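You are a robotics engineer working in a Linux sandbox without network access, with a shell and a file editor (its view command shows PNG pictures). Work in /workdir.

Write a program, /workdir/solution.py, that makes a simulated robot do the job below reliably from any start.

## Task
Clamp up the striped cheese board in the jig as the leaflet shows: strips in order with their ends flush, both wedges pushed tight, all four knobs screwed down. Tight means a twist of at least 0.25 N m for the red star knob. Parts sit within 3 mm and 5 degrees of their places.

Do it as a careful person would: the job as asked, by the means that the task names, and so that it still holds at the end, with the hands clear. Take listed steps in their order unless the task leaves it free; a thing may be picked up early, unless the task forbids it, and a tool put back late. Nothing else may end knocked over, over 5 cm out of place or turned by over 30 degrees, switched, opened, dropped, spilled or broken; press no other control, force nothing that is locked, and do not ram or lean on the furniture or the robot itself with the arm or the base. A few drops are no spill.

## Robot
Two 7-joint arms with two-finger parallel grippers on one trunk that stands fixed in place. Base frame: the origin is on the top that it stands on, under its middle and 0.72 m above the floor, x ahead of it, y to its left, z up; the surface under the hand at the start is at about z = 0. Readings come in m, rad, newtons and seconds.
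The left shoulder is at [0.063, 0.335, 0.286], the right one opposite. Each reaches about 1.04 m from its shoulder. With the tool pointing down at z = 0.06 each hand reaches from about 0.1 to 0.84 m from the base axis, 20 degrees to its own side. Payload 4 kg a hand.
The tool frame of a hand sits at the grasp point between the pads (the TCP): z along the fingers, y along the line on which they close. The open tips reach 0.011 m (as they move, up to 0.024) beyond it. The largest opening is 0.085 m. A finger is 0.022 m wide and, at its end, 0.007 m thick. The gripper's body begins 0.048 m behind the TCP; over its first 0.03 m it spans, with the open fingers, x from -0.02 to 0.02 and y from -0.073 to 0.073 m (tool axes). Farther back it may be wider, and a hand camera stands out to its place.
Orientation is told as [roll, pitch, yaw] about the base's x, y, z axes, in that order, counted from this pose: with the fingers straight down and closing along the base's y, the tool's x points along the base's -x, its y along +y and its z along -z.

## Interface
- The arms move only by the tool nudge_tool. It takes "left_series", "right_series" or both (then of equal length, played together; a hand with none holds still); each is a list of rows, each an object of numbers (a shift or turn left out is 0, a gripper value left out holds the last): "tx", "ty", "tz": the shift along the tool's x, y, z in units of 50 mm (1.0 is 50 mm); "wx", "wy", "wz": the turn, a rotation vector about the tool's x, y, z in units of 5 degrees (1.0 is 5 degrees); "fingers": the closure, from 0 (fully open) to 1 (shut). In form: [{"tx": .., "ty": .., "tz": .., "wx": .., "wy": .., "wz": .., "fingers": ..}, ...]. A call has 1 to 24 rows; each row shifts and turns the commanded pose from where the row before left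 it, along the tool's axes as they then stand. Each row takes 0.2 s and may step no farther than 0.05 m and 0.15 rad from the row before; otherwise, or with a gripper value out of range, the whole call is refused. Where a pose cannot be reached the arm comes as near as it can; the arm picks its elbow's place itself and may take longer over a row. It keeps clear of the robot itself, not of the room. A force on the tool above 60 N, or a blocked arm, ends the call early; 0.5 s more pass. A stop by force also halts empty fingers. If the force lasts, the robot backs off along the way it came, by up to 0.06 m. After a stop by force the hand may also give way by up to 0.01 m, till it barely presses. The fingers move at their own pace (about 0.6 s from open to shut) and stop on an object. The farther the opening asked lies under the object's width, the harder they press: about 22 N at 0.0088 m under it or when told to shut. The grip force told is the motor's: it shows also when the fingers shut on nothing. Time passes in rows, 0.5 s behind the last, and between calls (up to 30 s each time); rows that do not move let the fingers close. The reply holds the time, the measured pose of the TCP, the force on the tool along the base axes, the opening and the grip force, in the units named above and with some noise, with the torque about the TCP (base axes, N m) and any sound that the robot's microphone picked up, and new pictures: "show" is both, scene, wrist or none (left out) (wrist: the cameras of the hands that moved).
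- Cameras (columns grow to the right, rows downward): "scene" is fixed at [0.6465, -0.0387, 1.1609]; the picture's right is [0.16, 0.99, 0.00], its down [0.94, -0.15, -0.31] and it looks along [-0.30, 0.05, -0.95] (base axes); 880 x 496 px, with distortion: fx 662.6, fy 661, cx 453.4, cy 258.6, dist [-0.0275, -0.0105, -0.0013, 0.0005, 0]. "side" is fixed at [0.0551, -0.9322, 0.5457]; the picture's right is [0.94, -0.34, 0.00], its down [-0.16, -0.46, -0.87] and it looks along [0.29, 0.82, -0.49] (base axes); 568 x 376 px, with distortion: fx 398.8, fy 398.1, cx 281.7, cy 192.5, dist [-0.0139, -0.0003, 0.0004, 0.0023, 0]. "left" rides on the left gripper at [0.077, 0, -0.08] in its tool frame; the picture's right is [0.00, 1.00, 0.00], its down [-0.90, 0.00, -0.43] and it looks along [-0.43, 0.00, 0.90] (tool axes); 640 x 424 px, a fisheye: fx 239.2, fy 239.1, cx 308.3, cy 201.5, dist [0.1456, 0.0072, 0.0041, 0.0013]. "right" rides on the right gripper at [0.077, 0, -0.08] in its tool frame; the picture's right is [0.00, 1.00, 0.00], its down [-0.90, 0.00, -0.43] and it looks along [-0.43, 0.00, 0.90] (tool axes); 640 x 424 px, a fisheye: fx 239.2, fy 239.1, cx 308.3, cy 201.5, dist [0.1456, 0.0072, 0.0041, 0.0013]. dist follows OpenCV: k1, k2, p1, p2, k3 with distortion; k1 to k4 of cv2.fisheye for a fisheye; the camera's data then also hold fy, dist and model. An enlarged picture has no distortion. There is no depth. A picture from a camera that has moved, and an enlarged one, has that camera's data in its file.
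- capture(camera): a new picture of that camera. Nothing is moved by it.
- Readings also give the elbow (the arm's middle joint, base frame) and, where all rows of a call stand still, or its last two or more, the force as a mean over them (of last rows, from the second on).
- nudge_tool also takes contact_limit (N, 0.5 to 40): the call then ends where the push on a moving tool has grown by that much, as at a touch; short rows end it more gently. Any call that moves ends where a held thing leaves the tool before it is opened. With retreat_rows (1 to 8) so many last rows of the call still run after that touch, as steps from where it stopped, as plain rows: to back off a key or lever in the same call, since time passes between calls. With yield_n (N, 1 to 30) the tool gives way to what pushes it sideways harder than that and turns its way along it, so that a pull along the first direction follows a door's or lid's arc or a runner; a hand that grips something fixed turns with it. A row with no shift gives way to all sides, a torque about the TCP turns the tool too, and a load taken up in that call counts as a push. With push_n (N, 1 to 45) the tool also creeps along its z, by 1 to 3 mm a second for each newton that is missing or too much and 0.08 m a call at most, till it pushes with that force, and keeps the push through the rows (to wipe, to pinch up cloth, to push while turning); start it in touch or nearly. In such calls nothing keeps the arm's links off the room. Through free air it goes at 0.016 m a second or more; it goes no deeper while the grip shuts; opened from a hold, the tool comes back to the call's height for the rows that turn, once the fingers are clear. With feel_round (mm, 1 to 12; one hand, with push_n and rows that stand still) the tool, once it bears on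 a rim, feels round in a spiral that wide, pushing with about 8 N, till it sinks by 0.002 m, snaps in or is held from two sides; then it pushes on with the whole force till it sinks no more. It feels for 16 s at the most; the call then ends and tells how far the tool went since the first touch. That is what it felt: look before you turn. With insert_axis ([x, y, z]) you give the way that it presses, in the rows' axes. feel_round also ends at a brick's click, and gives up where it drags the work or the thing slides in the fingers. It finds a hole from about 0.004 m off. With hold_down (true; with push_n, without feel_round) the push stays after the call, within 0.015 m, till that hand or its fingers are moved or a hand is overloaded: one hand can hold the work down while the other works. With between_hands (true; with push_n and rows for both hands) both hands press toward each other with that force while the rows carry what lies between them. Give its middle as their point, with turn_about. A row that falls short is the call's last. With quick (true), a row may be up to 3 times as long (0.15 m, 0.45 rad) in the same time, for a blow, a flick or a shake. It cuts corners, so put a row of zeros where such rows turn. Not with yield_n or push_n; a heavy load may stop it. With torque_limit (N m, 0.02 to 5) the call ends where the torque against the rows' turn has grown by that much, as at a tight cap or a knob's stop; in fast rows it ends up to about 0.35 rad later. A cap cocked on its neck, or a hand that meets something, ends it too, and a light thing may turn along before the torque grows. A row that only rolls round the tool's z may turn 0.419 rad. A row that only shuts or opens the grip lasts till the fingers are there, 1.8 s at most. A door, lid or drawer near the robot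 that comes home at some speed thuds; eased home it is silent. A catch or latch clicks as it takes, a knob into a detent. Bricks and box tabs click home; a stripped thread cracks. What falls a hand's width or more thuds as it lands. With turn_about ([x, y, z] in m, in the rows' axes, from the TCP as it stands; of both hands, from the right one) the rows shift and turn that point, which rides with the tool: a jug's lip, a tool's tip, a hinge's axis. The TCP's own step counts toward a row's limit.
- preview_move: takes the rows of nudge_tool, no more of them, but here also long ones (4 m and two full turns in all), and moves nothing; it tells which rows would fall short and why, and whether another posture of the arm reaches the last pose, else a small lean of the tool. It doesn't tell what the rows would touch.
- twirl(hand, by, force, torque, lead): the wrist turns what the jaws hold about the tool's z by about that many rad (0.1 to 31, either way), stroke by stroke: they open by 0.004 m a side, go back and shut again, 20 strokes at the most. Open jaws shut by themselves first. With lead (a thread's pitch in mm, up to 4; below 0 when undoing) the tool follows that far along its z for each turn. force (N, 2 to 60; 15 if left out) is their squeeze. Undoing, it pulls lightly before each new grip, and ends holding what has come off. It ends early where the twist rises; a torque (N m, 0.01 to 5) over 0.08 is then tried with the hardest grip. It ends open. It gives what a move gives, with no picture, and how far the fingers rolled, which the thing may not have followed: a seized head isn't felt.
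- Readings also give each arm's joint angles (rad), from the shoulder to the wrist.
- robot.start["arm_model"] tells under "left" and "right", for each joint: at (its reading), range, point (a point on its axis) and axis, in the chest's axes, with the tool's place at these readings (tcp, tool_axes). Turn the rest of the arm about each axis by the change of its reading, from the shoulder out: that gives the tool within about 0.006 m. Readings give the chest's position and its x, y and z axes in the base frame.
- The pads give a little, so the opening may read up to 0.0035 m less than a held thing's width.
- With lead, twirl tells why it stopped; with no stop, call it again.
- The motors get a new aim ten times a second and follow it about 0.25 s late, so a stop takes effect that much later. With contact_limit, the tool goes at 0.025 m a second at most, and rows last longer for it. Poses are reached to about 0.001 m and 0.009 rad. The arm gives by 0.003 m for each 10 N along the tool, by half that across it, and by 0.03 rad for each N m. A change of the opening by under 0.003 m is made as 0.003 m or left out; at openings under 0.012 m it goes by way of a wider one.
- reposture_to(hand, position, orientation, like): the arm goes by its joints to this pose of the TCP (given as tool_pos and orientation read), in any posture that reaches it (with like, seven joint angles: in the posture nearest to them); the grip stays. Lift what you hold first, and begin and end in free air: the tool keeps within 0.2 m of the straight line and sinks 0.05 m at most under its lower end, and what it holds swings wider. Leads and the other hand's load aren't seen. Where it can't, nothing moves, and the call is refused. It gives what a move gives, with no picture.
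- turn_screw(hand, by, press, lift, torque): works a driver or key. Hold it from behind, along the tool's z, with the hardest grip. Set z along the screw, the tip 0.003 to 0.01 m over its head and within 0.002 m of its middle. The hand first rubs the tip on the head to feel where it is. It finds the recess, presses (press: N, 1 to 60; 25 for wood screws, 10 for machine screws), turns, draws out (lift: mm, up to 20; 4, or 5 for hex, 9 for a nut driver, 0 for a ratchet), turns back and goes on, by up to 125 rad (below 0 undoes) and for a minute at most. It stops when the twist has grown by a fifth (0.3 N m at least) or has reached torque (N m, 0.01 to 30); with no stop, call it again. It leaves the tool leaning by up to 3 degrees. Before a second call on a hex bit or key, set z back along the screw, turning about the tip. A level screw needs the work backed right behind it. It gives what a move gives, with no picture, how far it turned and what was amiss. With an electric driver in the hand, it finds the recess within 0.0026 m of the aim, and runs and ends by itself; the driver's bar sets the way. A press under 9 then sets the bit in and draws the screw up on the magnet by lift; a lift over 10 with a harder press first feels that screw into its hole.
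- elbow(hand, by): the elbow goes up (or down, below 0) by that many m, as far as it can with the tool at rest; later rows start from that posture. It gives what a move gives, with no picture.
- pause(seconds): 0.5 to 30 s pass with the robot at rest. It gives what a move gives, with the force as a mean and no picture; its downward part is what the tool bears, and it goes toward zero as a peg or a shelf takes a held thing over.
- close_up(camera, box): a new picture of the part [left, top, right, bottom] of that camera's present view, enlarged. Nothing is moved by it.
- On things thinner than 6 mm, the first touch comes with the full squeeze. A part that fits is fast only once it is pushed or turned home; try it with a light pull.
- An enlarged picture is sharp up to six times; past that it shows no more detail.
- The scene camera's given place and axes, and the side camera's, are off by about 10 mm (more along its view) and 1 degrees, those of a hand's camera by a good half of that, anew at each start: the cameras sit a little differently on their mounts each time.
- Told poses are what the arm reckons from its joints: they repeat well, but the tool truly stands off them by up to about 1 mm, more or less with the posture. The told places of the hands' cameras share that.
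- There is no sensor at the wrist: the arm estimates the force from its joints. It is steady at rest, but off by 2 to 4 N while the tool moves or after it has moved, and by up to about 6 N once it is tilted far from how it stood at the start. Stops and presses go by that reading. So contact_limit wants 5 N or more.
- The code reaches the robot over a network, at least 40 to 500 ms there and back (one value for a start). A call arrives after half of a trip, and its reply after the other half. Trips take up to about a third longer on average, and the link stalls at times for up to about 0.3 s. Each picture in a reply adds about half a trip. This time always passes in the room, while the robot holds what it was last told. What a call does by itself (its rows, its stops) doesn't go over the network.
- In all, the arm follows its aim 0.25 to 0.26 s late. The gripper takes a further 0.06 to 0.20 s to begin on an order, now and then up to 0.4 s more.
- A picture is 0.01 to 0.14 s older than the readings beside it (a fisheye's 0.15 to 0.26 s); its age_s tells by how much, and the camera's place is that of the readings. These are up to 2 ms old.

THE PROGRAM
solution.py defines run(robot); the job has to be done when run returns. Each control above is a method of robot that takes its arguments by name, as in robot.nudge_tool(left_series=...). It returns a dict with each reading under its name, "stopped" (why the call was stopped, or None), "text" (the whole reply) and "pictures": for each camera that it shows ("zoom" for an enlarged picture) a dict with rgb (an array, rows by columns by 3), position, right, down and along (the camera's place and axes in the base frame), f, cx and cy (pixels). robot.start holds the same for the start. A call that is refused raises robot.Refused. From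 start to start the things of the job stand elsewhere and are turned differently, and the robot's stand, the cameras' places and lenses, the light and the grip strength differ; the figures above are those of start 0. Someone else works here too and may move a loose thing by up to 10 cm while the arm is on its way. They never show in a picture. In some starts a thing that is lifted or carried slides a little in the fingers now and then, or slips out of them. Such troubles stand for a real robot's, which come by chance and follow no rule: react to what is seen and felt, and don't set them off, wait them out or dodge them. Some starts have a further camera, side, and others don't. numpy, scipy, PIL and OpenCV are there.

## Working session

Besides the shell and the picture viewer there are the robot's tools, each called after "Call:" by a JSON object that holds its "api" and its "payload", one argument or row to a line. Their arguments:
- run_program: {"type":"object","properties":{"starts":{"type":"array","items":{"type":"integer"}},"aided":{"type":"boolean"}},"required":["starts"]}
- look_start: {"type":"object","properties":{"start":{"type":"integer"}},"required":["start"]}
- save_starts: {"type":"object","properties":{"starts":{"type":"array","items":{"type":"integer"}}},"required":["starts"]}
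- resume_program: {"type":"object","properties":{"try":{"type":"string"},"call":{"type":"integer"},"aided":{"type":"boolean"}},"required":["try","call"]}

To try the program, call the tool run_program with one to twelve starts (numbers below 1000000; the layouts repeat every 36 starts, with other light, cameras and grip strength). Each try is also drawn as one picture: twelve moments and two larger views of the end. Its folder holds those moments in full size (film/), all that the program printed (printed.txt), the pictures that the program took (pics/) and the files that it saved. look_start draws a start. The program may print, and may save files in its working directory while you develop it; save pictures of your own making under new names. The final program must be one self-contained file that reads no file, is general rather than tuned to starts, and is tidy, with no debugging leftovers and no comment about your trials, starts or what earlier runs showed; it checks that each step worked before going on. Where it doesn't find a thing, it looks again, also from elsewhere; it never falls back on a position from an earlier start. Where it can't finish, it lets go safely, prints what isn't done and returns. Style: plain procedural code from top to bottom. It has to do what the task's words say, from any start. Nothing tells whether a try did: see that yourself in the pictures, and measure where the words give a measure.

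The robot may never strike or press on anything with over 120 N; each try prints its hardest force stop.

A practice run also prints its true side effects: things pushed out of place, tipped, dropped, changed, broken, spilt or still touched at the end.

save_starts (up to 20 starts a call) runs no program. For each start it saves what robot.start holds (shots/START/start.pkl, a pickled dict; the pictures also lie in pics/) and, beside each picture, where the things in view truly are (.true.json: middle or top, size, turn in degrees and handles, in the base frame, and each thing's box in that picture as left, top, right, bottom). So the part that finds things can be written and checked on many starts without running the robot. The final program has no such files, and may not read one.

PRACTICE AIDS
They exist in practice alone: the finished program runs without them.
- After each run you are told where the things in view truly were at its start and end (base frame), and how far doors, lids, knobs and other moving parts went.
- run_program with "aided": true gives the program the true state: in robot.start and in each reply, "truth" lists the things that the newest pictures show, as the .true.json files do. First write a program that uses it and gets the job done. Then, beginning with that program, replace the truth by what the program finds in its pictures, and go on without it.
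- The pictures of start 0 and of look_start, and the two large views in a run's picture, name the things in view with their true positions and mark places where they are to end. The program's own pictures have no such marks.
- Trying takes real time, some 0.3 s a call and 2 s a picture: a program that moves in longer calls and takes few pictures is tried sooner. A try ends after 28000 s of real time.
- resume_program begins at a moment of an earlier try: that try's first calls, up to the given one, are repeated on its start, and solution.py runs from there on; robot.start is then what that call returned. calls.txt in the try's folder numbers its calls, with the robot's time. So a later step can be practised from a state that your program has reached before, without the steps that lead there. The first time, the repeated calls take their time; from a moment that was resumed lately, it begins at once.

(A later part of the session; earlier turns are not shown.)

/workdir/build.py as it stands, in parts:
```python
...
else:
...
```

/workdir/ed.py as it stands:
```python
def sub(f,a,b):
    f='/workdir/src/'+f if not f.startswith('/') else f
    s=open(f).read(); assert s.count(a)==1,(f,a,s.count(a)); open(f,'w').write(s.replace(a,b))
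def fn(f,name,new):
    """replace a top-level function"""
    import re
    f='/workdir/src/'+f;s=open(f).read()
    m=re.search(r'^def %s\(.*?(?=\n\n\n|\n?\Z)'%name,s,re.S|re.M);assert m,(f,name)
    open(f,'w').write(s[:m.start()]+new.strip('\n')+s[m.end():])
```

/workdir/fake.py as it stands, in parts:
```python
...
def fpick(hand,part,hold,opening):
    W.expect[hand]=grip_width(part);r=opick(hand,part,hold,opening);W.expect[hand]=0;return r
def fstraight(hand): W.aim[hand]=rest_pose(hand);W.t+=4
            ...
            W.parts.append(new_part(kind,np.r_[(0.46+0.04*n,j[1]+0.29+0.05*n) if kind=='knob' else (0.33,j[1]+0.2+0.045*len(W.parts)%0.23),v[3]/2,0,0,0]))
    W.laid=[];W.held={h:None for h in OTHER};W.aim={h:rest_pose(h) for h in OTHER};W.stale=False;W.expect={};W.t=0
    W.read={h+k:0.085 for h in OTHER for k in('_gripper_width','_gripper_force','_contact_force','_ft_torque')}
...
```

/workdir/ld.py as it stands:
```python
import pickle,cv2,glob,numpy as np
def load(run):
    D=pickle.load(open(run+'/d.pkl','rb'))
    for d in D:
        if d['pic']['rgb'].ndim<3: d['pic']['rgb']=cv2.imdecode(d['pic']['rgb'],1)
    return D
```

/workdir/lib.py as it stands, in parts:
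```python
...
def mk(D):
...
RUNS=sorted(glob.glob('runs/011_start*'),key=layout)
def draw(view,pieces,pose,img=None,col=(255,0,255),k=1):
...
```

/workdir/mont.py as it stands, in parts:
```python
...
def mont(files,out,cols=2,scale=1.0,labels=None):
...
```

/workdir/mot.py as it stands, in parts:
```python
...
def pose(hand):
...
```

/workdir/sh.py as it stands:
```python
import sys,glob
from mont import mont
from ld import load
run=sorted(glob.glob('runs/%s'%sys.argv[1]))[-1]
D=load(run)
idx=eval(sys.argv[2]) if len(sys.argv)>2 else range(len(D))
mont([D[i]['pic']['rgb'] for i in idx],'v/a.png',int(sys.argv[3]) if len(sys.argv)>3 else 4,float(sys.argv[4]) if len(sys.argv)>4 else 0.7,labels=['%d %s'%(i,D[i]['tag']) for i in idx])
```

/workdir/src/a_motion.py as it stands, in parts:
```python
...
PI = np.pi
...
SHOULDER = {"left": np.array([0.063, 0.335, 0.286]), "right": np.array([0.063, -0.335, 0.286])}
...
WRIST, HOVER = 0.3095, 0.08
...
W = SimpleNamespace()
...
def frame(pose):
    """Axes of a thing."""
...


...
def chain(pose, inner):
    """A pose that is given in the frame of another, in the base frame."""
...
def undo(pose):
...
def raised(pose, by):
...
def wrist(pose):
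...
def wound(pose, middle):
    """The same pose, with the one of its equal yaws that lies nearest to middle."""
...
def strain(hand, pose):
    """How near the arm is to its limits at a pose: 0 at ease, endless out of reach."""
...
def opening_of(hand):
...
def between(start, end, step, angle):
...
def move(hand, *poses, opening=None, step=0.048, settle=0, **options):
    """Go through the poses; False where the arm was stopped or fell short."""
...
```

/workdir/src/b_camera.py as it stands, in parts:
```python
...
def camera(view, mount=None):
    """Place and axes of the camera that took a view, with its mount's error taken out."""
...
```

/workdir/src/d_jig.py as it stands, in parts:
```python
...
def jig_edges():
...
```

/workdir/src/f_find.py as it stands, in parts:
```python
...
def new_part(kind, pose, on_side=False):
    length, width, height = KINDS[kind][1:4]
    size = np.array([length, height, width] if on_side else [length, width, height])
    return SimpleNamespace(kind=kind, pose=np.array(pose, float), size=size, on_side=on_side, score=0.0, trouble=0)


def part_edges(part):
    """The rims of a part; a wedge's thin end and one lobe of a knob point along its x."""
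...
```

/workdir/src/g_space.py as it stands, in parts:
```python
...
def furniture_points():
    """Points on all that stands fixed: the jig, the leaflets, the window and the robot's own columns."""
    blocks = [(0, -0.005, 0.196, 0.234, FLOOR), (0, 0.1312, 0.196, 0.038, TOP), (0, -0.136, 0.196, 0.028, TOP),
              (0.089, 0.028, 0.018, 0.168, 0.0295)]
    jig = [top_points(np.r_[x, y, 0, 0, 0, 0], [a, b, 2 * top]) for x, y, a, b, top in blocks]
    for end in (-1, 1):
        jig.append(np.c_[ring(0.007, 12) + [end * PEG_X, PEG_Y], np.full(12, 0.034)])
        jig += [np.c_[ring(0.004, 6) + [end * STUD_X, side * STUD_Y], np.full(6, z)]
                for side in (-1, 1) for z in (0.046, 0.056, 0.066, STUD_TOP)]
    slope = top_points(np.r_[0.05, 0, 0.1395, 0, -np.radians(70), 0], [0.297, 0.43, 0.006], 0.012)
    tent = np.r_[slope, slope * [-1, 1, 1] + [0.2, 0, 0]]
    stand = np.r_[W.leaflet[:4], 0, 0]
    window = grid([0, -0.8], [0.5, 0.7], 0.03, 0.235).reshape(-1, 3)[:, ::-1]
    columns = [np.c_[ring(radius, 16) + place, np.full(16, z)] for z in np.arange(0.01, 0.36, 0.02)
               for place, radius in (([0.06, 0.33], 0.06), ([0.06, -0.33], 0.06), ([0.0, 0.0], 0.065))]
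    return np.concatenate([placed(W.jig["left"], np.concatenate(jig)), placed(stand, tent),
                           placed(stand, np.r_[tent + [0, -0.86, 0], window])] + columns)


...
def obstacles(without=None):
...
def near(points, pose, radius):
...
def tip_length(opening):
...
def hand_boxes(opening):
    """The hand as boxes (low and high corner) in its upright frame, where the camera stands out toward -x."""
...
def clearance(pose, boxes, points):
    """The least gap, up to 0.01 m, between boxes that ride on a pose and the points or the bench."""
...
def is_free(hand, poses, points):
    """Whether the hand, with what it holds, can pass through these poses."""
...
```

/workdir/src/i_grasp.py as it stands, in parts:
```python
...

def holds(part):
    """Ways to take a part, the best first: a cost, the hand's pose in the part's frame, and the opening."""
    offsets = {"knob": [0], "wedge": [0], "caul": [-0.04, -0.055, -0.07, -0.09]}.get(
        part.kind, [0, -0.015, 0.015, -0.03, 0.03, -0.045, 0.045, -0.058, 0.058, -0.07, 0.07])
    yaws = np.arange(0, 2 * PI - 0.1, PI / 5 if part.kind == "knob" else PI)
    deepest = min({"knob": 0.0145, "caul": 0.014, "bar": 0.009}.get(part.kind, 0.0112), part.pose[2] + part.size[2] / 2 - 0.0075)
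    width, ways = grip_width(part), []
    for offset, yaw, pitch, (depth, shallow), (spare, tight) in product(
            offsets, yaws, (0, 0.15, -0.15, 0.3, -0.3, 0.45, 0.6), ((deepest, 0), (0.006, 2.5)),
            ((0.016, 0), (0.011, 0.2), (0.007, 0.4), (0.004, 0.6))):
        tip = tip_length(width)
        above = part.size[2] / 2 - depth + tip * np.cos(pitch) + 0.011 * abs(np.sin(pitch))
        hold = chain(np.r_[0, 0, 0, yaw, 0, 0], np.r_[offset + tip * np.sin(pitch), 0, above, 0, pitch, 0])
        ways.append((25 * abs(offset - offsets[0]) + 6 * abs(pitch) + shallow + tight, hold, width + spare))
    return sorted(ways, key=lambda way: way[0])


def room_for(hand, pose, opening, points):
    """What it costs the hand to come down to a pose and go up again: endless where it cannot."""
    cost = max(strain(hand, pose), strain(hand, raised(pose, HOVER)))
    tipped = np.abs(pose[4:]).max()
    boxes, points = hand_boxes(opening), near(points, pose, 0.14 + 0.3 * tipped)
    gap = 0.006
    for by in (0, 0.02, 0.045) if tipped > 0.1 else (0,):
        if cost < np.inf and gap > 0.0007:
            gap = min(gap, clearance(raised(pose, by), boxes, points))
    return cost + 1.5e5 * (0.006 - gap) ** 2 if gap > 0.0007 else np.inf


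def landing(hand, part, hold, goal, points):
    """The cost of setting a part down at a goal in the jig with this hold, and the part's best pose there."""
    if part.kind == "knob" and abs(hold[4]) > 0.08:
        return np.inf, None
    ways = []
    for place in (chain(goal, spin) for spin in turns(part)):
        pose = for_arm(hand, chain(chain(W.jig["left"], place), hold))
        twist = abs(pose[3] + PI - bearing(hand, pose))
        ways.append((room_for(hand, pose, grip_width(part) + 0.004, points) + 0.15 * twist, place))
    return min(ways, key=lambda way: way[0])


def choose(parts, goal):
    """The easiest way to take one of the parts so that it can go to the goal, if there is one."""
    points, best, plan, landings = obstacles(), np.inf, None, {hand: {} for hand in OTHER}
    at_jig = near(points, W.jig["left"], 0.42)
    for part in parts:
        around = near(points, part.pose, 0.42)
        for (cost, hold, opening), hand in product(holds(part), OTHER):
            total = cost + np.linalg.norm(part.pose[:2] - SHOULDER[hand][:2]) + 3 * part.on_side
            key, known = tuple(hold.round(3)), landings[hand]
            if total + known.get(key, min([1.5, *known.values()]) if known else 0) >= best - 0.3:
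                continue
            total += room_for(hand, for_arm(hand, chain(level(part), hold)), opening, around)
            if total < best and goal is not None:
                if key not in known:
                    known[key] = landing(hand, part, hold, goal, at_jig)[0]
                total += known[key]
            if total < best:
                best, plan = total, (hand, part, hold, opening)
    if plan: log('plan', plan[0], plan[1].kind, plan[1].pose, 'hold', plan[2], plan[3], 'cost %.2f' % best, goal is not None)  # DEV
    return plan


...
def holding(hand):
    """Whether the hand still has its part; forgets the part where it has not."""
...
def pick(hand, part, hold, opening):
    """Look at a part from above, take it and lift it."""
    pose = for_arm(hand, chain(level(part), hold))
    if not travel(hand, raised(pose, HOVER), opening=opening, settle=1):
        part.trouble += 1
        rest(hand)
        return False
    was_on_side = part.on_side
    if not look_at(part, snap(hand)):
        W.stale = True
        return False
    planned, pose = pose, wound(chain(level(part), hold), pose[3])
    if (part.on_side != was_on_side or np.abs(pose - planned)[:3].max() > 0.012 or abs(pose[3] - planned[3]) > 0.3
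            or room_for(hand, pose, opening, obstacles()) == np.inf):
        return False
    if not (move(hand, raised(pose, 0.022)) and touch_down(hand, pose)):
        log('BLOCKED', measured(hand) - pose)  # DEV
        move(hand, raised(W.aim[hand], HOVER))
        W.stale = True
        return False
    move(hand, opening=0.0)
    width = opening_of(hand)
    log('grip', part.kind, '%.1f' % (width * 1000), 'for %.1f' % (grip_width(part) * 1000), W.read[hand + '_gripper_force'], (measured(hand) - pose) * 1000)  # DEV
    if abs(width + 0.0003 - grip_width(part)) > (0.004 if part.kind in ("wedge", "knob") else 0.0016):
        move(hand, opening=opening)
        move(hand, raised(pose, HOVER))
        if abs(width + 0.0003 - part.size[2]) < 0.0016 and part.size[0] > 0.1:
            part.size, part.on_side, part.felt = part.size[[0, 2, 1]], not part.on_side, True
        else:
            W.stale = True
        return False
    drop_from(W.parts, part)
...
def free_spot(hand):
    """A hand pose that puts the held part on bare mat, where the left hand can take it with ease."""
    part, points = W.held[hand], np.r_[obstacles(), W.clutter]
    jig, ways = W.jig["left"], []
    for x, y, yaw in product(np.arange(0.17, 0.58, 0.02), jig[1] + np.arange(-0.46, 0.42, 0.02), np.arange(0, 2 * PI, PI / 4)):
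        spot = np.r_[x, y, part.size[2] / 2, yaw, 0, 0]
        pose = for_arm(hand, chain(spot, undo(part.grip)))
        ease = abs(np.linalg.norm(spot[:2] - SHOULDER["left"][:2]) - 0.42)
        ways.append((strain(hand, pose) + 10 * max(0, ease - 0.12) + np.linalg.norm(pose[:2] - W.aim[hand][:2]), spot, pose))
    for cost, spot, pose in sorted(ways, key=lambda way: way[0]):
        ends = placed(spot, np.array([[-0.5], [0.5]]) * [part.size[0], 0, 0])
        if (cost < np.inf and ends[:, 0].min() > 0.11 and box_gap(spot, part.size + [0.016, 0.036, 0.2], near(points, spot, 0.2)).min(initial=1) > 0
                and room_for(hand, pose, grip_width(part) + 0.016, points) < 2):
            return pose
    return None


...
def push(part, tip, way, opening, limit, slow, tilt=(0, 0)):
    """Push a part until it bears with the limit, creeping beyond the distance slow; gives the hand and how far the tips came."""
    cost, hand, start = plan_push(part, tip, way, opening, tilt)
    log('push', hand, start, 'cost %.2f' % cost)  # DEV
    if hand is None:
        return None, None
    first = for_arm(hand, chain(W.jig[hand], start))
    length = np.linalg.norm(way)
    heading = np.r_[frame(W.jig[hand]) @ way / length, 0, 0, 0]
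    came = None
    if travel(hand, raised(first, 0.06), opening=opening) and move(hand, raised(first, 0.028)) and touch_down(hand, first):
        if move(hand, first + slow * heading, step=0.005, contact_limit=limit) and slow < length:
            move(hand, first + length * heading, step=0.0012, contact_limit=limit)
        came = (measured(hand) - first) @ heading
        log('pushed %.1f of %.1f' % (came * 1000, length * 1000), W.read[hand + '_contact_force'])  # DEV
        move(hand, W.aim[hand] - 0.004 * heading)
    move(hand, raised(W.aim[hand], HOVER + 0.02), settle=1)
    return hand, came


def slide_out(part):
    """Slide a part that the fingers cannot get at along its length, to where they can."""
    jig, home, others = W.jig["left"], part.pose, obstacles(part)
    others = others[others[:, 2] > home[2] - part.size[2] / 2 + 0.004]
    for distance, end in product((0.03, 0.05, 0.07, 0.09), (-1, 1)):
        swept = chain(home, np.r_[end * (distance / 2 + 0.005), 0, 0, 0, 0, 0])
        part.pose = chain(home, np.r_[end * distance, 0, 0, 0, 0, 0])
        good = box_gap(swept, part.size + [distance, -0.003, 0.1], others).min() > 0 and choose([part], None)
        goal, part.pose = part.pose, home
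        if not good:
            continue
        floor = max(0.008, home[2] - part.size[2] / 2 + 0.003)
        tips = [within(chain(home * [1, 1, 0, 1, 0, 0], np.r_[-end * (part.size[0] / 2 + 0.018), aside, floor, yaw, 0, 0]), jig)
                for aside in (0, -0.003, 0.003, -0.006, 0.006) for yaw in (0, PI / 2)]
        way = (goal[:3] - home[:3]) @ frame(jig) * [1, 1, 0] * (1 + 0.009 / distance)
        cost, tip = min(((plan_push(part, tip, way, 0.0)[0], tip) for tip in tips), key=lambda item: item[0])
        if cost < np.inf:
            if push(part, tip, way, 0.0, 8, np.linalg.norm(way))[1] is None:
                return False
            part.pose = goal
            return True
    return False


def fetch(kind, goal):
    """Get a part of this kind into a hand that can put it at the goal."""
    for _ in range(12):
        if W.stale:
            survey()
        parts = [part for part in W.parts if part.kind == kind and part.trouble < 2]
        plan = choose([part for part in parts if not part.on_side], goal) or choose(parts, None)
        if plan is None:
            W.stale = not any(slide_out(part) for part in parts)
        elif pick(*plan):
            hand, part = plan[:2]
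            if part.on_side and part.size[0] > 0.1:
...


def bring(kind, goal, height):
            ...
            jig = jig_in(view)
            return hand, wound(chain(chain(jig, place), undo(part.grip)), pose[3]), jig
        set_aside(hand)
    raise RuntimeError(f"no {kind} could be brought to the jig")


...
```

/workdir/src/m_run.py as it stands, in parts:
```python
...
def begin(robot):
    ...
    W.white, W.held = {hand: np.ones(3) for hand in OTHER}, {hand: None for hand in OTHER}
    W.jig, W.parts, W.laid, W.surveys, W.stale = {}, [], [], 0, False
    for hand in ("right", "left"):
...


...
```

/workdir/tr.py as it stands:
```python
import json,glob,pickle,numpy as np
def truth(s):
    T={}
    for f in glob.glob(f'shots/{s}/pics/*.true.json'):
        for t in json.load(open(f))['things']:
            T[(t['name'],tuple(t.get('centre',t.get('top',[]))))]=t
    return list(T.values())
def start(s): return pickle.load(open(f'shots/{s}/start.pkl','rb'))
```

```bash
cd /workdir && python - <<'EOF'
from ed import *
fn('i_grasp.py','grip_width','''
def grip_width(part, hold):
    """What the jaws span with this hold."""
    if part.kind == "wedge" and abs(np.sin(hold[3])) > 0.7:
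        return part.size[0]
    return 0.0185 if part.kind == "wedge" and not part.on_side else part.size[1]
''')
fn('i_grasp.py','holds','''
def holds(part):
    """Ways to take a part, the best first: a cost, the hand's pose in the part's frame, and the opening."""
    offsets = {"knob": [0], "wedge": [0], "caul": [-0.04, -0.055, -0.07, -0.09]}.get(
        part.kind, [0, -0.015, 0.015, -0.03, 0.03, -0.045, 0.045, -0.058, 0.058, -0.07, 0.07])
    yaws = np.arange(0, 2 * PI - 0.1, {"knob": PI / 5, "wedge": PI / 2}.get(part.kind, PI))
    deepest = min({"knob": 0.0145, "caul": 0.014, "bar": 0.009}.get(part.kind, 0.0112), part.pose[2] + part.size[2] / 2 - 0.0075)
    ways = []
    for offset, yaw, pitch, depth in product(offsets, yaws, (0, 0.15, -0.15, 0.3, -0.3, 0.45, -0.45, 0.6), (deepest, 0.006)):
        spin = np.r_[0, 0, 0, yaw, 0, 0]
        width = grip_width(part, spin)
        above = part.size[2] / 2 - depth + tip_length(width) * np.cos(pitch) + 0.011 * abs(np.sin(pitch))
        hold = chain(spin, np.r_[offset + tip_length(width) * np.sin(pitch), 0, above, 0, pitch, 0])
        cost = 25 * abs(offset - offsets[0]) + 6 * abs(pitch) + 500 * (deepest - depth)
        ways += [(cost + 50 * (0.016 - spare), hold, width + spare) for spare in (0.016, 0.011, 0.007, 0.004)]
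    return sorted(ways, key=lambda way: way[0])
''')
sub('i_grasp.py','''    if part.kind == "knob" and abs(hold[4]) > 0.08:
''','''    if (part.kind == "knob" and abs(hold[4]) > 0.08) or grip_width(part, hold) > 0.04:
''')
sub('i_grasp.py','room_for(hand, pose, grip_width(part) + 0.004, points) + 0.15','room_for(hand, pose, grip_width(part, hold) + 0.004, points) + 0.15')
sub('i_grasp.py',"% (grip_width(part) * 1000)","% (grip_width(part, hold) * 1000)")
sub('i_grasp.py',"abs(width + 0.0003 - grip_width(part))","abs(width + 0.0003 - grip_width(part, hold))")
sub('i_grasp.py',"room_for(hand, pose, grip_width(part) + 0.016, points) < 2","room_for(hand, pose, opening_of(hand) + 0.016, points) < 2")
sub('i_grasp.py','''ends[:, 0].min() > 0.11 and box_gap''','''ends[:, 0].min() > 0.11 and not len(near(tall, spot, 0.09))
                and box_gap''')
sub('i_grasp.py','''    jig, ways = W.jig["left"], []
    for x, y, yaw''','''    jig, tall, ways = W.jig["left"], points[points[:, 2] > 0.09], []
    for x, y, yaw''')
sub('i_grasp.py','''def choose(parts, goal):
    """The easiest way to take one of the parts so that it can go to the goal, if there is one."""
    points, best, plan, landings = obstacles(), np.inf, None,''','''def choose(parts, goal, best=np.inf):
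    """The easiest way under a cost, or None, to take one of the parts so that it can go to the goal, if one is given."""
    points, plan, landings = obstacles(), None,''')
sub('i_grasp.py','''.min() > 0 and choose([part], None)''','''.min() > 0 and choose([part], None, 4 + 3 * part.on_side)''')
sub('i_grasp.py','''        parts = [part for part in W.parts if part.kind == kind and part.trouble < 2]
        plan = choose([part for part in parts if not part.on_side], goal) or choose(parts, None)
        if plan is None:
            W.stale = not any(slide_out(part) for part in parts)
        elif pick(*plan):
''','''        parts = [part for part in W.parts if part.kind == kind]
        upright = [part for part in parts if not part.on_side]
        plan = choose(upright, goal, 7) or choose(parts, None, 6)
        if plan is None and any(slide_out(part) for part in parts):
            continue
        plan = plan or choose(upright, goal) or choose(parts, None)
        if plan is None:
            W.stale = True
        elif pick(*plan):
''')
sub('i_grasp.py','''SHOULDER[hand][:2]) + 3 * part.on_side
''','''SHOULDER[hand][:2]) + 3 * part.on_side
            total += 2 * sum(np.abs(W.mishaps[i][1] - hold).max() < 0.01 and near_mishap(...))
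''') if 0 else None
fn('g_space.py','route','''
def eased(hand, pose):
    """The pose, shifted toward or away from the shoulder to where the arm works with ease."""
    reach = (wrist(pose) - SHOULDER[hand])[:2]
    return pose + np.r_[reach * (np.clip(np.linalg.norm(reach), 0.33, 0.48) / np.linalg.norm(reach) - 1), 0, 0, 0, 0]


def route(hand, goal):
    """Poses that lead up, across and down to a goal in free air, or None."""
    start, points = W.aim[hand], obstacles()
    points = points[points[:, 2] > 0.028]
    first, last = eased(hand, start), eased(hand, goal)
    hubs = [[], [first], [last], [first, last], [first, eased(hand, (first + last) / 2), last],
            [np.r_[0.37, start[1:]], np.r_[0.37, goal[1:]]]]
    for height, hub in product((0.0, 0.135, 0.19, 0.26, 0.34), hubs):
        poses = [np.r_[pose[:2], max(pose[2], height), pose[3:]] for pose in [start] + hub + [goal]]
        steps = np.concatenate([between(a, b, 0.015, 0.08) for a, b in zip(poses, poses[1:])])
        if min(pose[2] for pose in poses) > 0.075 and is_free(hand, steps, points):
            return [pose for pose in poses if np.abs(pose - start).max() > 1e-6 and np.abs(pose - goal).max() > 1e-6] + [goal]
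    return None
''')
sub('g_space.py','''(([0.06, 0.33], 0.06), ([0.06, -0.33], 0.06), ([0.0, 0.0], 0.065))]''','''(([0.06, 0.33], 0.06 + 0.03 * (z > 0.2)), ([0.06, -0.33], 0.06 + 0.03 * (z > 0.2)), ([0.0, 0.0], 0.065))]''')
sub('/workdir/fake.py','grip_width(part);','grip_width(part,hold);')
EOF
(timeout 550 python fake.py "[6,15,31,10,35,1]" > v/f0.txt 2>&1 & timeout 550 python fake.py "[7,12,19,24,29,30,9]" > v/f1.txt 2>&1; wait); cut -c1-150 v/f0.txt v/f1.txt
```

```text
6 3 robot 181 cpu 13 
    no route right [ 0.34 -0.57  0.33 -3.84  0.    0.  ] [ 0.25  0.26  0.12 -0.17  0.    0.  ] 
    no route right [ 0.34 -0.57  0.33 -3.84  0.    0.  ] [ 0.25  0.26  0.12 -0.17  0.    0.  ] 
    no route right [ 0.34 -0.57  0.33 -3.84  0.    0.  ] [ 0.25  0.26  0.12 -0.17  0.    0.  ] 
    no route right [ 0.34 -0.57  0.33 -3.84  0.    0.  ] [ 0.25  0.26  0.12 -0.17  0.    0.  ] 
    no route right [ 0.34 -0.57  0.33 -3.84  0.    0.  ] [ 0.25  0.26  0.12 -0.17  0.    0.  ] 
    no route right [ 0.34 -0.57  0.33 -3.84  0.    0.  ] [ 0.25  0.26  0.12 -0.17  0.    0.  ] 
    no route right [ 0.34 -0.57  0.33 -3.84  0.    0.  ] [ 0.25  0.26  0.12 -0.17  0.    0.  ] 
    no route right [ 0.34 -0.57  0.33 -3.84  0.    0.  ] [ 0.25  0.26  0.12 -0.17  0.    0.  ] 
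    no route right [ 0.34 -0.57  0.33 -3.84  0.    0.  ] [ 0.25  0.26  0.12 -0.17  0.    0.  ] 
    no route right [ 0.34 -0.57  0.33 -3.84  0.    0.  ] [ 0.25  0.26  0.12 -0.17  0.    0.  ] 
    no route right [ 0.34 -0.57  0.33 -3.84  0.    0.  ] [ 0.25  0.26  0.12 -0.17  0.    0.  ] 
    no route right [ 0.34 -0.57  0.33 -3.84  0.    0.  ] [ 0.25  0.26  0.12 -0.17  0.    0.  ]
15 20 robot 709 cpu 8 
    r padauk at [ 32. -33.] hold [ 0.    3.14 -0.  ] o19 cost 5.11  
    r bar at [ 19. -42.] hold [-0.07  0.   -0.15] o34 cost 6.36  
    r wedge at [ 65. -23.] hold [-0.    1.57 -0.3 ] o66 cost 2.59 RELAY 
    aside right [ 0.22 -0.18  0.04 -3.14 -0.3   0.  ] 
    aside right None
31 20 robot 667 cpu 7 
    r wedge at [ 20. -38.] hold [ 0.01  3.14 -0.45] o34 cost 4.54  
    push14 right [ 0.07 -0.09  0.05 -0.   -0.    0.08] cost 4.53
10 20 robot 668 cpu 17 
    r walnut at [29. 23.] hold [-0.07  3.14 -0.  ] o30 cost 2.36 RELAY 
    r walnut at [29. 23.] hold [-0.07  3.14 -0.  ] o30 cost 4.91  
    push14 right [ 0.07 -0.09  0.05 -0.   -0.    0.08] cost 4.59
35 20 robot 743 cpu 25 
    r padauk at [ 36. -40.] hold [-0.03  3.14 -0.  ] o16 cost 5.14 RELAY 
    l maple at [ 29. -14.] hold [-0.07  0.   -0.  ] o32 cost 2.28 RELAY 
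    l maple at [ 29. -14.] hold [-0.07  0.   -0.  ] o32 cost 4.80  
    r walnut at [28. 18.] hold [ 0.06  3.14 -0.  ] o30 cost 4.52 
1 20 robot 711 cpu 6 
    r maple at [ 17. -43.] hold [-0.07  0.   -0.3 ] o32 cost 6.15  
    l walnut at [ 25. -14.] hold [ 0.02  3.14 -0.  ] o35 cost 4.34 RELAY 
    handover
7 20 robot 725 cpu 12 
    r maple at [ 32. -16.] hold [ 0.04  3.14 -0.  ] o27 cost 4.76  
    l maple at [ 54. -22.] hold [-0.02  0.   -0.15] o32 cost 4.98  
    r walnut at [30. 18.] hold [ 0.07  3.14 -0.  ] o35 cost 5.32 RELAY 
    r walnut at [30. 18.] hold [ 0.07  3.14 -0.  ] o35 cost 5.32 RELAY 
    handover 
    r bar at [ 16. -42.] hold [ 0.04  3.14 -0.45] o34 cost 3.71 RELAY
12 20 robot 669 cpu 6 
    l wedge at [68. 15.] hold [-0.01  0.   -0.3 ] o34 cost 4.74  
    push14 right [-0.07 -0.09  0.05  3.14 -0.   -0.08] cost 6.12 
    push14 left [ 0.07 -0.09  0.05  3.14  0.   -0.08] cost 5.00 
    l knob at [61. 67.] hold [ 0.   -1.88 -0.45] o52 cost 3.81 RELAY 
    aside left [ 0.45  0.67  0.03 -1.88 -0.45  0.  ] 
    aside left None
19 7 robot 335 cpu 14 
    no route right [ 0.35  0.06  0.13 -1.57  0.    0.  ] [0.26 0.32 0.12 0.02 0.   0.  ] 
    no route right [ 0.34 -0.57  0.33 -3.84  0.    0.  ] [0.26 0.32 0.12 0.02 0.   0.  ] 
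    no route right [ 0.34 -0.57  0.33 -3.84  0.    0.  ] [0.26 0.32 0.12 0.02 0.   0.  ] 
    no route right [ 0.34 -0.57  0.33 -3.84  0.    0.  ] [0.26 0.32 0.12 0.02 0.   0.  ] 
    no route right [ 0.34 -0.57  0.33 -3.84  0.    0.  ] [0.26 0.32 0.12 0.02 0.   0.  ] 
    no route right [ 0.34 -0.57  0.33 -3.84  0.    0.  ] [0.26 0.32 0.12 0.02 0.   0.  ] 
    no route right [ 0.34 -0.57  0.33 -3.84  0.    0.  ] [0.26 0.32 0.12 0.02 0.   0.  ] 
    no route right [ 0.34 -0.57  0.33 -3.84  0.    0.  ] [0.26 0.32 0.12 0.02 0.   0.  ] 
    no route right [ 0.34 -0.57  0.33 -3.84  0.    0.  ] [0.26 0.32 0.12 0.02 0.   0.  ] 
    no route right [ 0.34 -0.57  0.33 -3.84  0.    0.  ] [0.26 0.32 0.12 0.02 0.   0.  ] 
    no route right [ 0.34 -0.57  0.33 -3.84  0.    0.  ] [0.26 0.32 0.12 0.02 0.   0.  ] 
    no route right [ 0.34 -0.57  0.33 -3.84  0.    0.  ] [0.26 0.32 0.12 0.02 0.   0.  ]
24 20 robot 662 cpu 9 
    l walnut at [31. 20.] hold [ 0.07  3.14 -0.  ] o18 cost 5.22 RELAY 
    push14 right [ 0.07 -0.09  0.05 -0.   -0.    0.08] cost 4.77
29 20 robot 676 cpu 13 
    l maple at [25. 34.] hold [ 0.05  3.14 -0.15] o32 cost 4.67  
    push14 left [-0.07 -0.09  0.06  3.14 -0.16  0.  ] cost 7.35 
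    l knob at [54. 91.] hold [-0.   -2.51  0.15] o52 cost 2.10 RELAY 
    aside left [ 0.43  0.72  0.03 -2.51  0.15 -0.  ] 
    aside left None 
    l knob at [58. 96.] hold [-0.01 -2.51  0.45] o52 cost 3.51 RELAY 
    aside left [ 0.22  0.84  0.03 -0.16  0.45  0.  ] 
    aside left None
30 20 robot 665 cpu 8 
    l padauk at [32. 30.] hold [ 0.02  3.14 -0.  ] o16 cost 6.16  
    r bar at [ 26. -46.] hold [ 0.    3.14 -0.15] o34 cost 4.84 
9 20 robot 660 cpu 8 
    r wedge at [ 55. -23.] hold [ 0.   -1.57 -0.45] o66 cost 3.20 RELAY 
    aside right [ 0.2  -0.19  0.04 -3.14 -0.45  0.  ] 
    aside right None
```

```bash
cd /workdir && python - <<'EOF'
from ed import *
fn('i_grasp.py','room_for','''
def room_for(hand, pose, opening, points):
    """What it costs the hand to come down to a pose and go up again: endless where it cannot."""
    cost = max(strain(hand, pose), strain(hand, raised(pose, HOVER)))
    if cost == np.inf:
        return cost
    tipped = np.abs(pose[4:]).max()
    boxes, points = hand_boxes(opening), near(points, pose, 0.14 + 0.3 * tipped)
    gap = 0.006
    for by, margin in ((0, 0), (0.02, 0), (0.045, 0), (HOVER, 0.006)) if tipped > 0.1 else ((0, 0), (HOVER, 0.006)):
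        gap = min(gap, clearance(raised(pose, by), boxes, points) - margin * 0.9 + (0.0014 if margin else 0) * 0)
        if gap < 0.0007:
            return np.inf
    failures = sum(arm == hand and np.all(np.abs(pose - other) < [0.012, 0.012, 0.02, 0.2, 0.1, 0.1]) for arm, other in W.failed)
    return cost + 1.5e5 * (0.006 - gap) ** 2 + 3 * failures
'''.replace('''    gap = 0.006
    for by, margin in ((0, 0), (0.02, 0), (0.045, 0), (HOVER, 0.006)) if tipped > 0.1 else ((0, 0), (HOVER, 0.006)):
        gap = min(gap, clearance(raised(pose, by), boxes, points) - margin * 0.9 + (0.0014 if margin else 0) * 0)
        if gap < 0.0007:
            return np.inf
''','''    gap = 0.006
    for by in (0, 0.02, 0.045) if tipped > 0.1 else (0,):
        gap = min(gap, clearance(raised(pose, by), boxes, points))
        if gap < 0.0007:
            return np.inf
    if clearance(raised(pose, HOVER), boxes, points) < 0.008:
        return np.inf
'''))
sub('i_grasp.py','''        part.trouble += 1
''','''        W.failed.append((hand, pose))
''')
sub('f_find.py',', trouble=0)',')')
sub('i_grasp.py','''        move(hand, raised(W.aim[hand], HOVER))
        W.stale = True
        return False
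    move(hand, opening=0.0)''','''        move(hand, raised(W.aim[hand], HOVER))
        W.failed.append((hand, pose))
        return False
    move(hand, opening=0.0)''')
sub('i_grasp.py','''            return hand, wound(chain(chain(jig, place), undo(part.grip)), pose[3]), jig
''','''            return hand, wound(chain(chain(jig, place), undo(part.grip)), pose[3]), jig
        if holding(hand):
            W.failed.append((hand, pose))
''')
sub('i_grasp.py','''        move(hand, W.aim[hand] - 0.004 * heading)
''','''        move(hand, W.aim[hand] - 0.004 * heading)
    else:
        W.failed.append((hand, first))
''')
sub('m_run.py','W.jig, W.parts, W.laid, W.surveys, W.stale = {}, [], [], 0, False','W.jig, W.parts, W.laid, W.failed, W.surveys, W.stale = {}, [], [], [], 0, False')
sub('/workdir/fake.py','W.laid=[];','W.laid=[];W.failed=[];')
sub('/workdir/lib.py','W.laid=[];','W.laid=[];W.failed=[];')
EOF
timeout 550 python fake.py "[6,19]" | cut -c1-150; python build.py 3
```

```text
6 20 robot 751 cpu 12 
    no route right [ 0.35 -0.07  0.13 -4.71  0.    0.  ] [ 0.7  -0.26  0.13 -4.75 -0.15  0.  ] 
    r wedge at [ 70. -26.] hold [ 0.01  3.14 -0.3 ] o34 cost 4.70  
    no route right [ 0.34 -0.57  0.33 -3.84  0.    0.  ] [ 0.7  -0.27  0.13 -4.75 -0.3   0.  ] 
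    r wedge at [ 70. -26.] hold [ 0.01  3.14 -0.45] o34 cost 5.06  
    no route right [ 0.34 -0.57  0.33 -3.84  0.    0.  ] [ 0.7  -0.27  0.13 -4.75 -0.45  0.  ] 
    r wedge at [ 70. -26.] hold [0.01 0.   0.6 ] o34 cost 6.04  
    no route right [ 0.34 -0.57  0.33 -3.84  0.    0.  ] [ 0.7  -0.27  0.13 -1.61  0.6   0.  ] 
    r wedge at [ 70. -26.] hold [ 0.    3.14 -0.15] o34 cost 6.55  
    no route right [ 0.34 -0.57  0.33 -3.84  0.    0.  ] [ 0.7  -0.26  0.13 -4.75 -0.15  0.  ] 
    r wedge at [ 70. -26.] hold [ 0.01  3.14 -0.3 ] o34 cost 5.44 RELAY 
    no route right [ 0.34 -0.57  0.33 -3.84  0.    0.  ] [ 0.7  -0.27  0.13 -4.75 -0.3   0.  ] 
    r wedge at [ 70. -23.] hold [ 0.01  3.14 -0.45] o34 cost 3.35 RELAY
19 20 robot 720 cpu 9 
    l walnut at [33. 25.] hold [-0.02  3.14 -0.  ] o18 cost 5.28 RELAY 
    l knob at [55. 35.] hold [0.   0.63 0.15] o52 cost 1.39 RELAY 
    aside left [ 0.53  0.39  0.03 -0.94  0.15 -0.  ] 
    aside left None
1456 lines
```

Call:
{"api": "run_program", "payload": {
  "starts": [0]
}}

```text
start 0: the program ran to its end; ended at 191 s after 121 calls; force stops 0; side effects: none; picture: runs/012_start0/film.png
truly, at the start (base frame, m): walnut strip middle [0.343, 0.345, 0.016], turned -90.0 degrees; maple strip middle [0.336, -0.162, 0.016], turned -89.0 degrees; padauk strip middle [0.231, 0.276, 0.013], turned -102.0 degrees; maple strip middle [0.318, -0.379, 0.016], turned -91.0 degrees; walnut strip middle [0.339, 0.436, 0.016], turned -91.0 degrees; cherry strip middle [0.32, -0.238, 0.016], turned -97.0 degrees; walnut strip middle [0.441, 0.225, 0.013], turned 95.0 degrees; maple strip middle [0.342, 0.4, 0.016], turned -90.0 degrees; padauk strip middle [0.254, -0.343, 0.014], turned -86.0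 degrees; maple strip middle [0.147, 0.195, 0.01], turned -97.0 degrees; walnut strip middle [0.28, -0.489, 0.01], turned 104.0 degrees; pressure bar middle [0.333, -0.43, 0.015], turned -90.0 degrees; yellow wedge middle [0.465, -0.327, 0.016], turned 14.0 degrees; clamping caul middle [0.505, 0.04, 0.012], turned -90.0 degrees; yellow wedge middle [0.462, -0.246, 0.016], turned 168.0 degrees; clamping caul middle [0.56, -0.351, 0.012], turned -80.0 degrees
truly, at the end (base frame, m): walnut strip middle [0.348, 0.125, 0.028], turned -90.0 degrees; maple strip middle [0.336, -0.162, 0.016], turned -89.0 degrees; padauk strip middle [0.348, 0.096, 0.028], turned -90.0 degrees; maple strip middle [0.348, 0.11, 0.028], turned -90.0 degrees; walnut strip middle [0.339, 0.436, 0.016], turned -91.0 degrees; cherry strip middle [0.32, -0.238, 0.016], turned -97.0 degrees; walnut strip middle [0.441, 0.225, 0.013], turned 95.0 degrees; maple strip middle [0.342, 0.4, 0.016], turned -90.0 degrees; padauk strip middle [0.254, -0.343, 0.014], turned -86.0 degrees; maple strip middle [0.147, 0.195, 0.01], turned -97.0 degrees; walnut strip middle [0.28, -0.489, 0.01], turned 104.0 degrees; pressure bar middle [0.333, -0.43, 0.015], turned -90.0 degrees; yellow wedge middle [0.465, -0.327, 0.016], turned 14.0 degrees; clamping caul middle [0.505, 0.04, 0.012], turned -90.0 degrees; yellow wedge middle [0.462, -0.246, 0.016], turned 168.0 degrees; clamping caul middle [0.56, -0.351, 0.012], turned -80.0 degrees
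3 parts 1 surveys
time 191 real 239
```

```bash
cd /workdir && cut -c1-190 runs/012_start0/log.txt; python sh.py 012_start0 "range(15,24)" 3 0.7
```

```text
6 20s spot [ 0.341  0.023 -0.006 -0.013  0.005  0.003] 0.7934024992972952 [0.23, 0.24, 0.25, 0.45, 0.48, 0.49, 0.49, 0.78, 0.79, 0.79, 0.79, 0.79] 0.7826478
26 43s cal left [348.4  18.7  -0.5] [-0.5 -0.9 -7.   4.3 13.1 -7.6] [0.79 0.82 0.76 0.79 0.8  0.77 0.72 0.78] 0.3038330339785281 [0.966 0.995 1.038]
44 72s cal right [347.3  20.3  -7. ] [-0.041 -2.745 -5.254  3.649 -4.035  3.95 ] [0.77 0.78 0.77 0.78 0.8  0.75] 0.3306544852935881 [0.99  1.005 1.005]
46 79s stock 20 of 20 min 0.5289641138812962 []
46 79s == CHECKPOINT 0 real 101 [ 0.   -0.04]
46 79s plan left walnut [ 0.343  0.344  0.015  0.003 -0.009 -0.001] hold [ 0.     0.     0.023  3.142 -0.     0.   ] 0.03 cost 2.78 True
48 87s look walnut [-0.2  0.7  0.4  0.4  9.2  1. ] False 0.74
51 91s grip walnut 14.0 for 14.0 22.2 [ 0.242 -0.727 -0.501  2.003  2.593 -0.   ]
54 95s in hand walnut [-3.6 -0.2 -0.6  0.3 11.5 -0. ] 0.80
54 95s jig in view [-0.138  0.95  -0.28  -0.204 -0.082 -0.007] 0.73
56 98s down [ 0.252 -0.409 -1.233  1.526 -2.482 -2.959] [1.0, 0.1, 1.6]
58 101s at stop [ 9.2  0.3  0.1  1.5 -1.5 -3. ] [-1.7, -1.1, -1.1]
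61 104s push left [ 0.     0.065  0.032  4.712 -0.     0.   ] cost 1.96
66 113s pushed 23.2 of 27.0 [-2.1, -8.3, -1.9]
69 115s jig in view [-0.436  0.238 -0.301 -0.314 -0.001  0.008] 0.66
69 115s seen walnut [ -0.5 105.4  26.6  -0.3  -0.   -0.1] 0.59 0.97
69 115s == CHECKPOINT 1 real 142 [ 0.13 -0.04]
69 115s plan right maple [ 0.317 -0.379  0.014 -0.016  0.013 -0.011] hold [ 0.     0.     0.023  3.142 -0.     0.   ] 0.027 cost 3.37 True
73 122s look maple [  0.2  -0.7   2.8  -1.3 -34.4  11.9] False 0.86
76 126s grip maple 15.9 for 16.0 21.7 [-1.151  0.915  1.102  1.861 -4.472 -5.   ]
79 131s in hand maple [-3.  -0.3 -1.3 -1.4 20.1 -0.1] 0.78
79 131s jig in view [-2.252  0.272 -0.542  1.712 -0.04  -0.112] 0.56
81 134s down [-1.452  0.96   1.115  2.23  -6.062 -1.963] [-0.3, -0.1, 0.5]
83 137s at stop [ 7.8  1.   2.9  0.2 -6.1 -2. ] [-0.4, 1.0, -0.5]
86 140s push right [ 0.     0.049  0.032  4.712 -0.     0.   ] cost 1.97
91 149s pushed 21.7 of 27.0 [-1.6, -0.6, 0.0]
94 151s jig in view [-0.535 -0.894 -0.984  2.565  0.021  0.307] 0.72
94 151s seen maple [ 0.  90.3 26.4 -0.4 -0.  -0.1] 0.62 0.95
94 151s == CHECKPOINT 2 real 191 [ 0.06 -0.78]
94 151s plan right padauk [ 0.23   0.275  0.012  2.933  0.048 -0.011] hold [ 0.     0.     0.023  0.    -0.     0.   ] 0.028 cost 3.18 True
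96 155s look padauk [-0.7  0.6  4.7 -3.3 37.3 11. ] False 0.72
99 159s grip padauk 11.9 for 12.0 22.3 [ 0.784  0.606  1.252 -6.535  2.071 -7.   ]
102 163s in hand padauk [  3.3   0.1  -3.2  -0.9 -45.8  -0. ] 0.66
102 163s jig in view [-2.668  0.003  0.172  1.493 -0.2   -0.103] 0.61
104 166s down [ -0.9   0.6   1.3  -3.   -0.8 -12.1] [-0.6, -0.6, 1.5]
106 169s at stop [  5.5  -0.3   2.9  -3.    1.2 -12.1] [-1.8, 1.4, -0.9]
109 172s push right [ 0.     0.037  0.032  4.712 -0.     0.   ] cost 1.98
114 181s pushed 21.8 of 27.0 [-1.7, -1.6, 0.2]
117 184s jig in view [-0.771 -0.659 -0.792  2.791  0.015  0.317] 0.70
117 184s seen padauk [-0.2 76.2 26.1  0.6  0.   0.3] 0.64 1.00
117 184s == CHECKPOINT 3 real 232 [ 0.06 -0.78]
```

View /workdir/v/a.png

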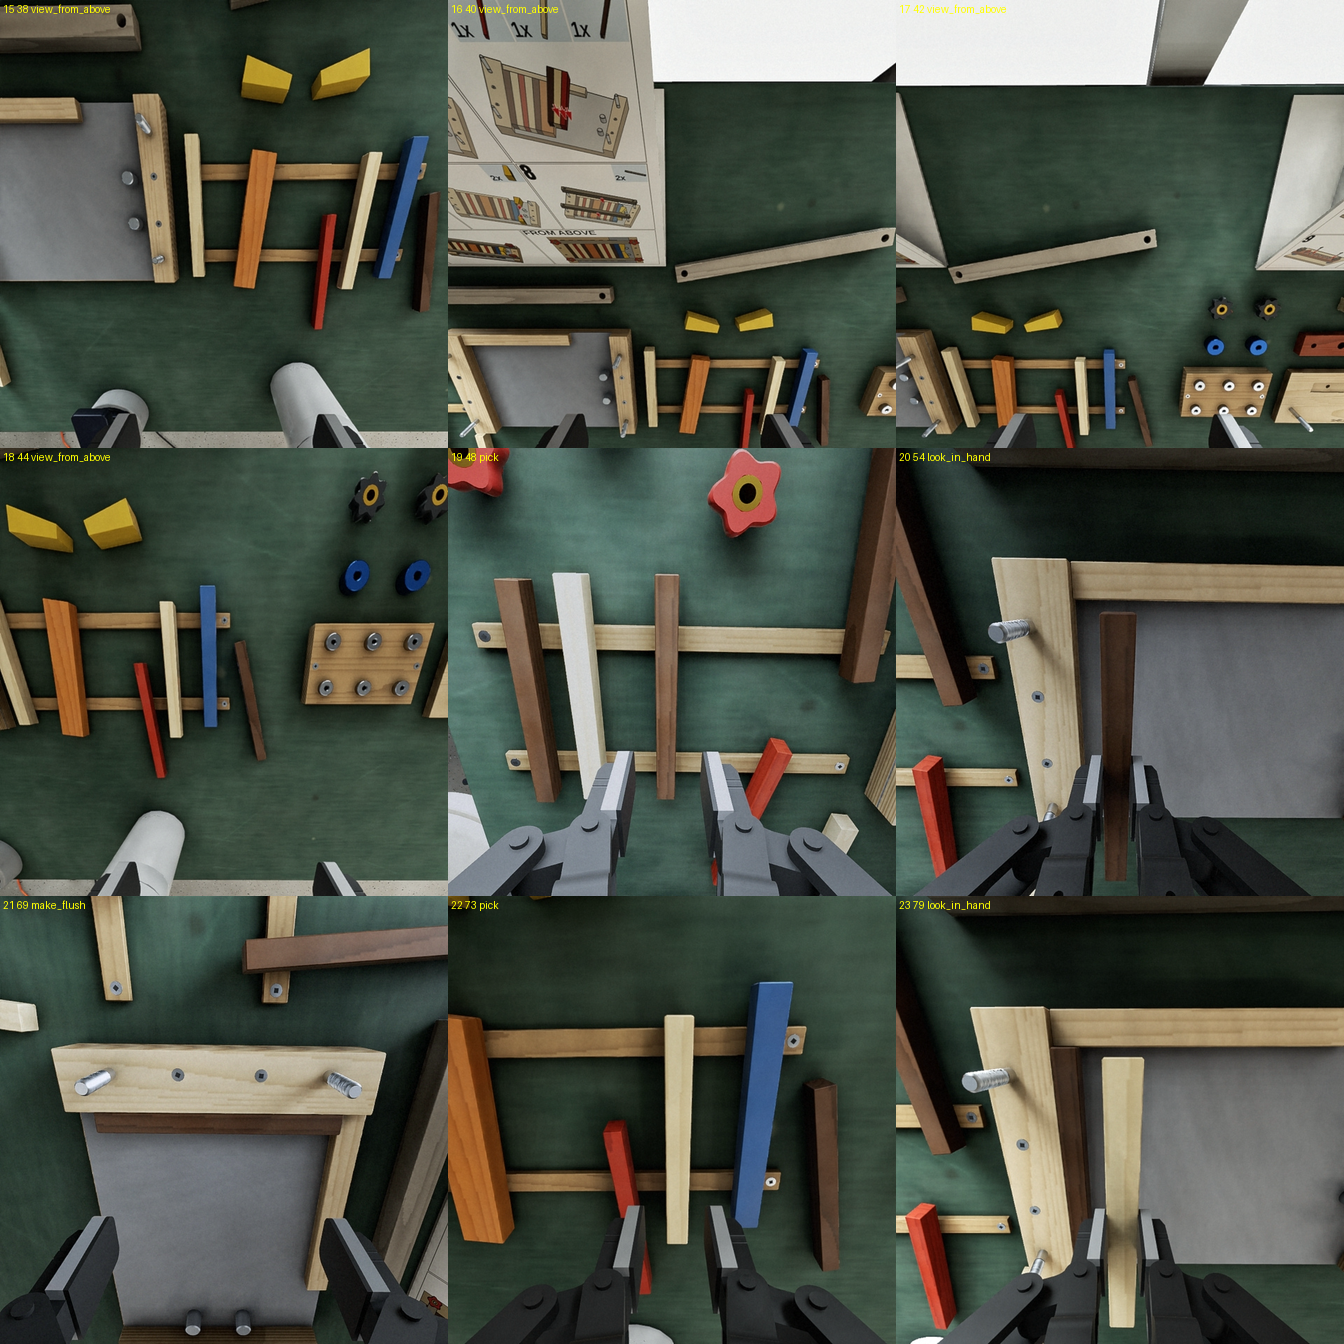

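```bash
cd /workdir && cat >> lib.py <<'EOF'
def state(run,k=-1):
    f=sorted(glob.glob(run+'/state_*.pkl'),key=lambda f:int(f.split('_')[-1][:-4]))[k]
    vars(W).update(pickle.load(open(f,'rb')));return mk(load(run))
def own_view(view):
    own=SimpleNamespace(**vars(view));pose=view.pose
    own.place,own.axes,own.known=(view.place-pose[:3])@frame(pose),frame(pose).T@view.axes,(None,None);return own
EOF
cat > t5.py <<'EOF'
from lib import *
M=np.array([m*1000 for run in RUNS for h,m in pickle.load(open(run+'/mount.pkl','rb')).items() if m.any()])
print(len(M),M.mean(0),M.std(0))
V=state('runs/012_start0');ims=[]
for v in V:
    if 'hand' in v.tag:
        o=own_view(v);k,g,_=v.d['grip'];p=new_part(k,g)
        print(v.tag,g*1000,o.place*1000,camera(o)[0]*1000)
        im=draw(o,part_edges(p),g,k=2)
        im=draw(v,jig_edges(),W.jig[v.hand],im,(0,255,255),2);ims.append(im[100:1280,200:900])
mont(ims,'v/a.png',3,0.9)
EOF
python t5.py
```

```text
22 [-0.33  -0.389 -2.421 -0.637 -1.672  1.347] [3.539 3.141 7.575 7.154 5.435 6.417]
54 look_in_hand [    0.        0.      -22.629 -3141.593    -0.        0.   ] [-77.46    0.365  79.744] [-81.277  -0.107  85.651]
79 look_in_hand [    0.        0.      -22.676 -3141.593    -0.        0.   ] [-75.56   -0.771  79.824] [-80.298  -0.823  83.386]
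102 look_in_hand [  0.      0.    -22.582   0.     -0.      0.   ] [-75.715  -0.143  79.924] [-80.455  -0.183  83.484]
```

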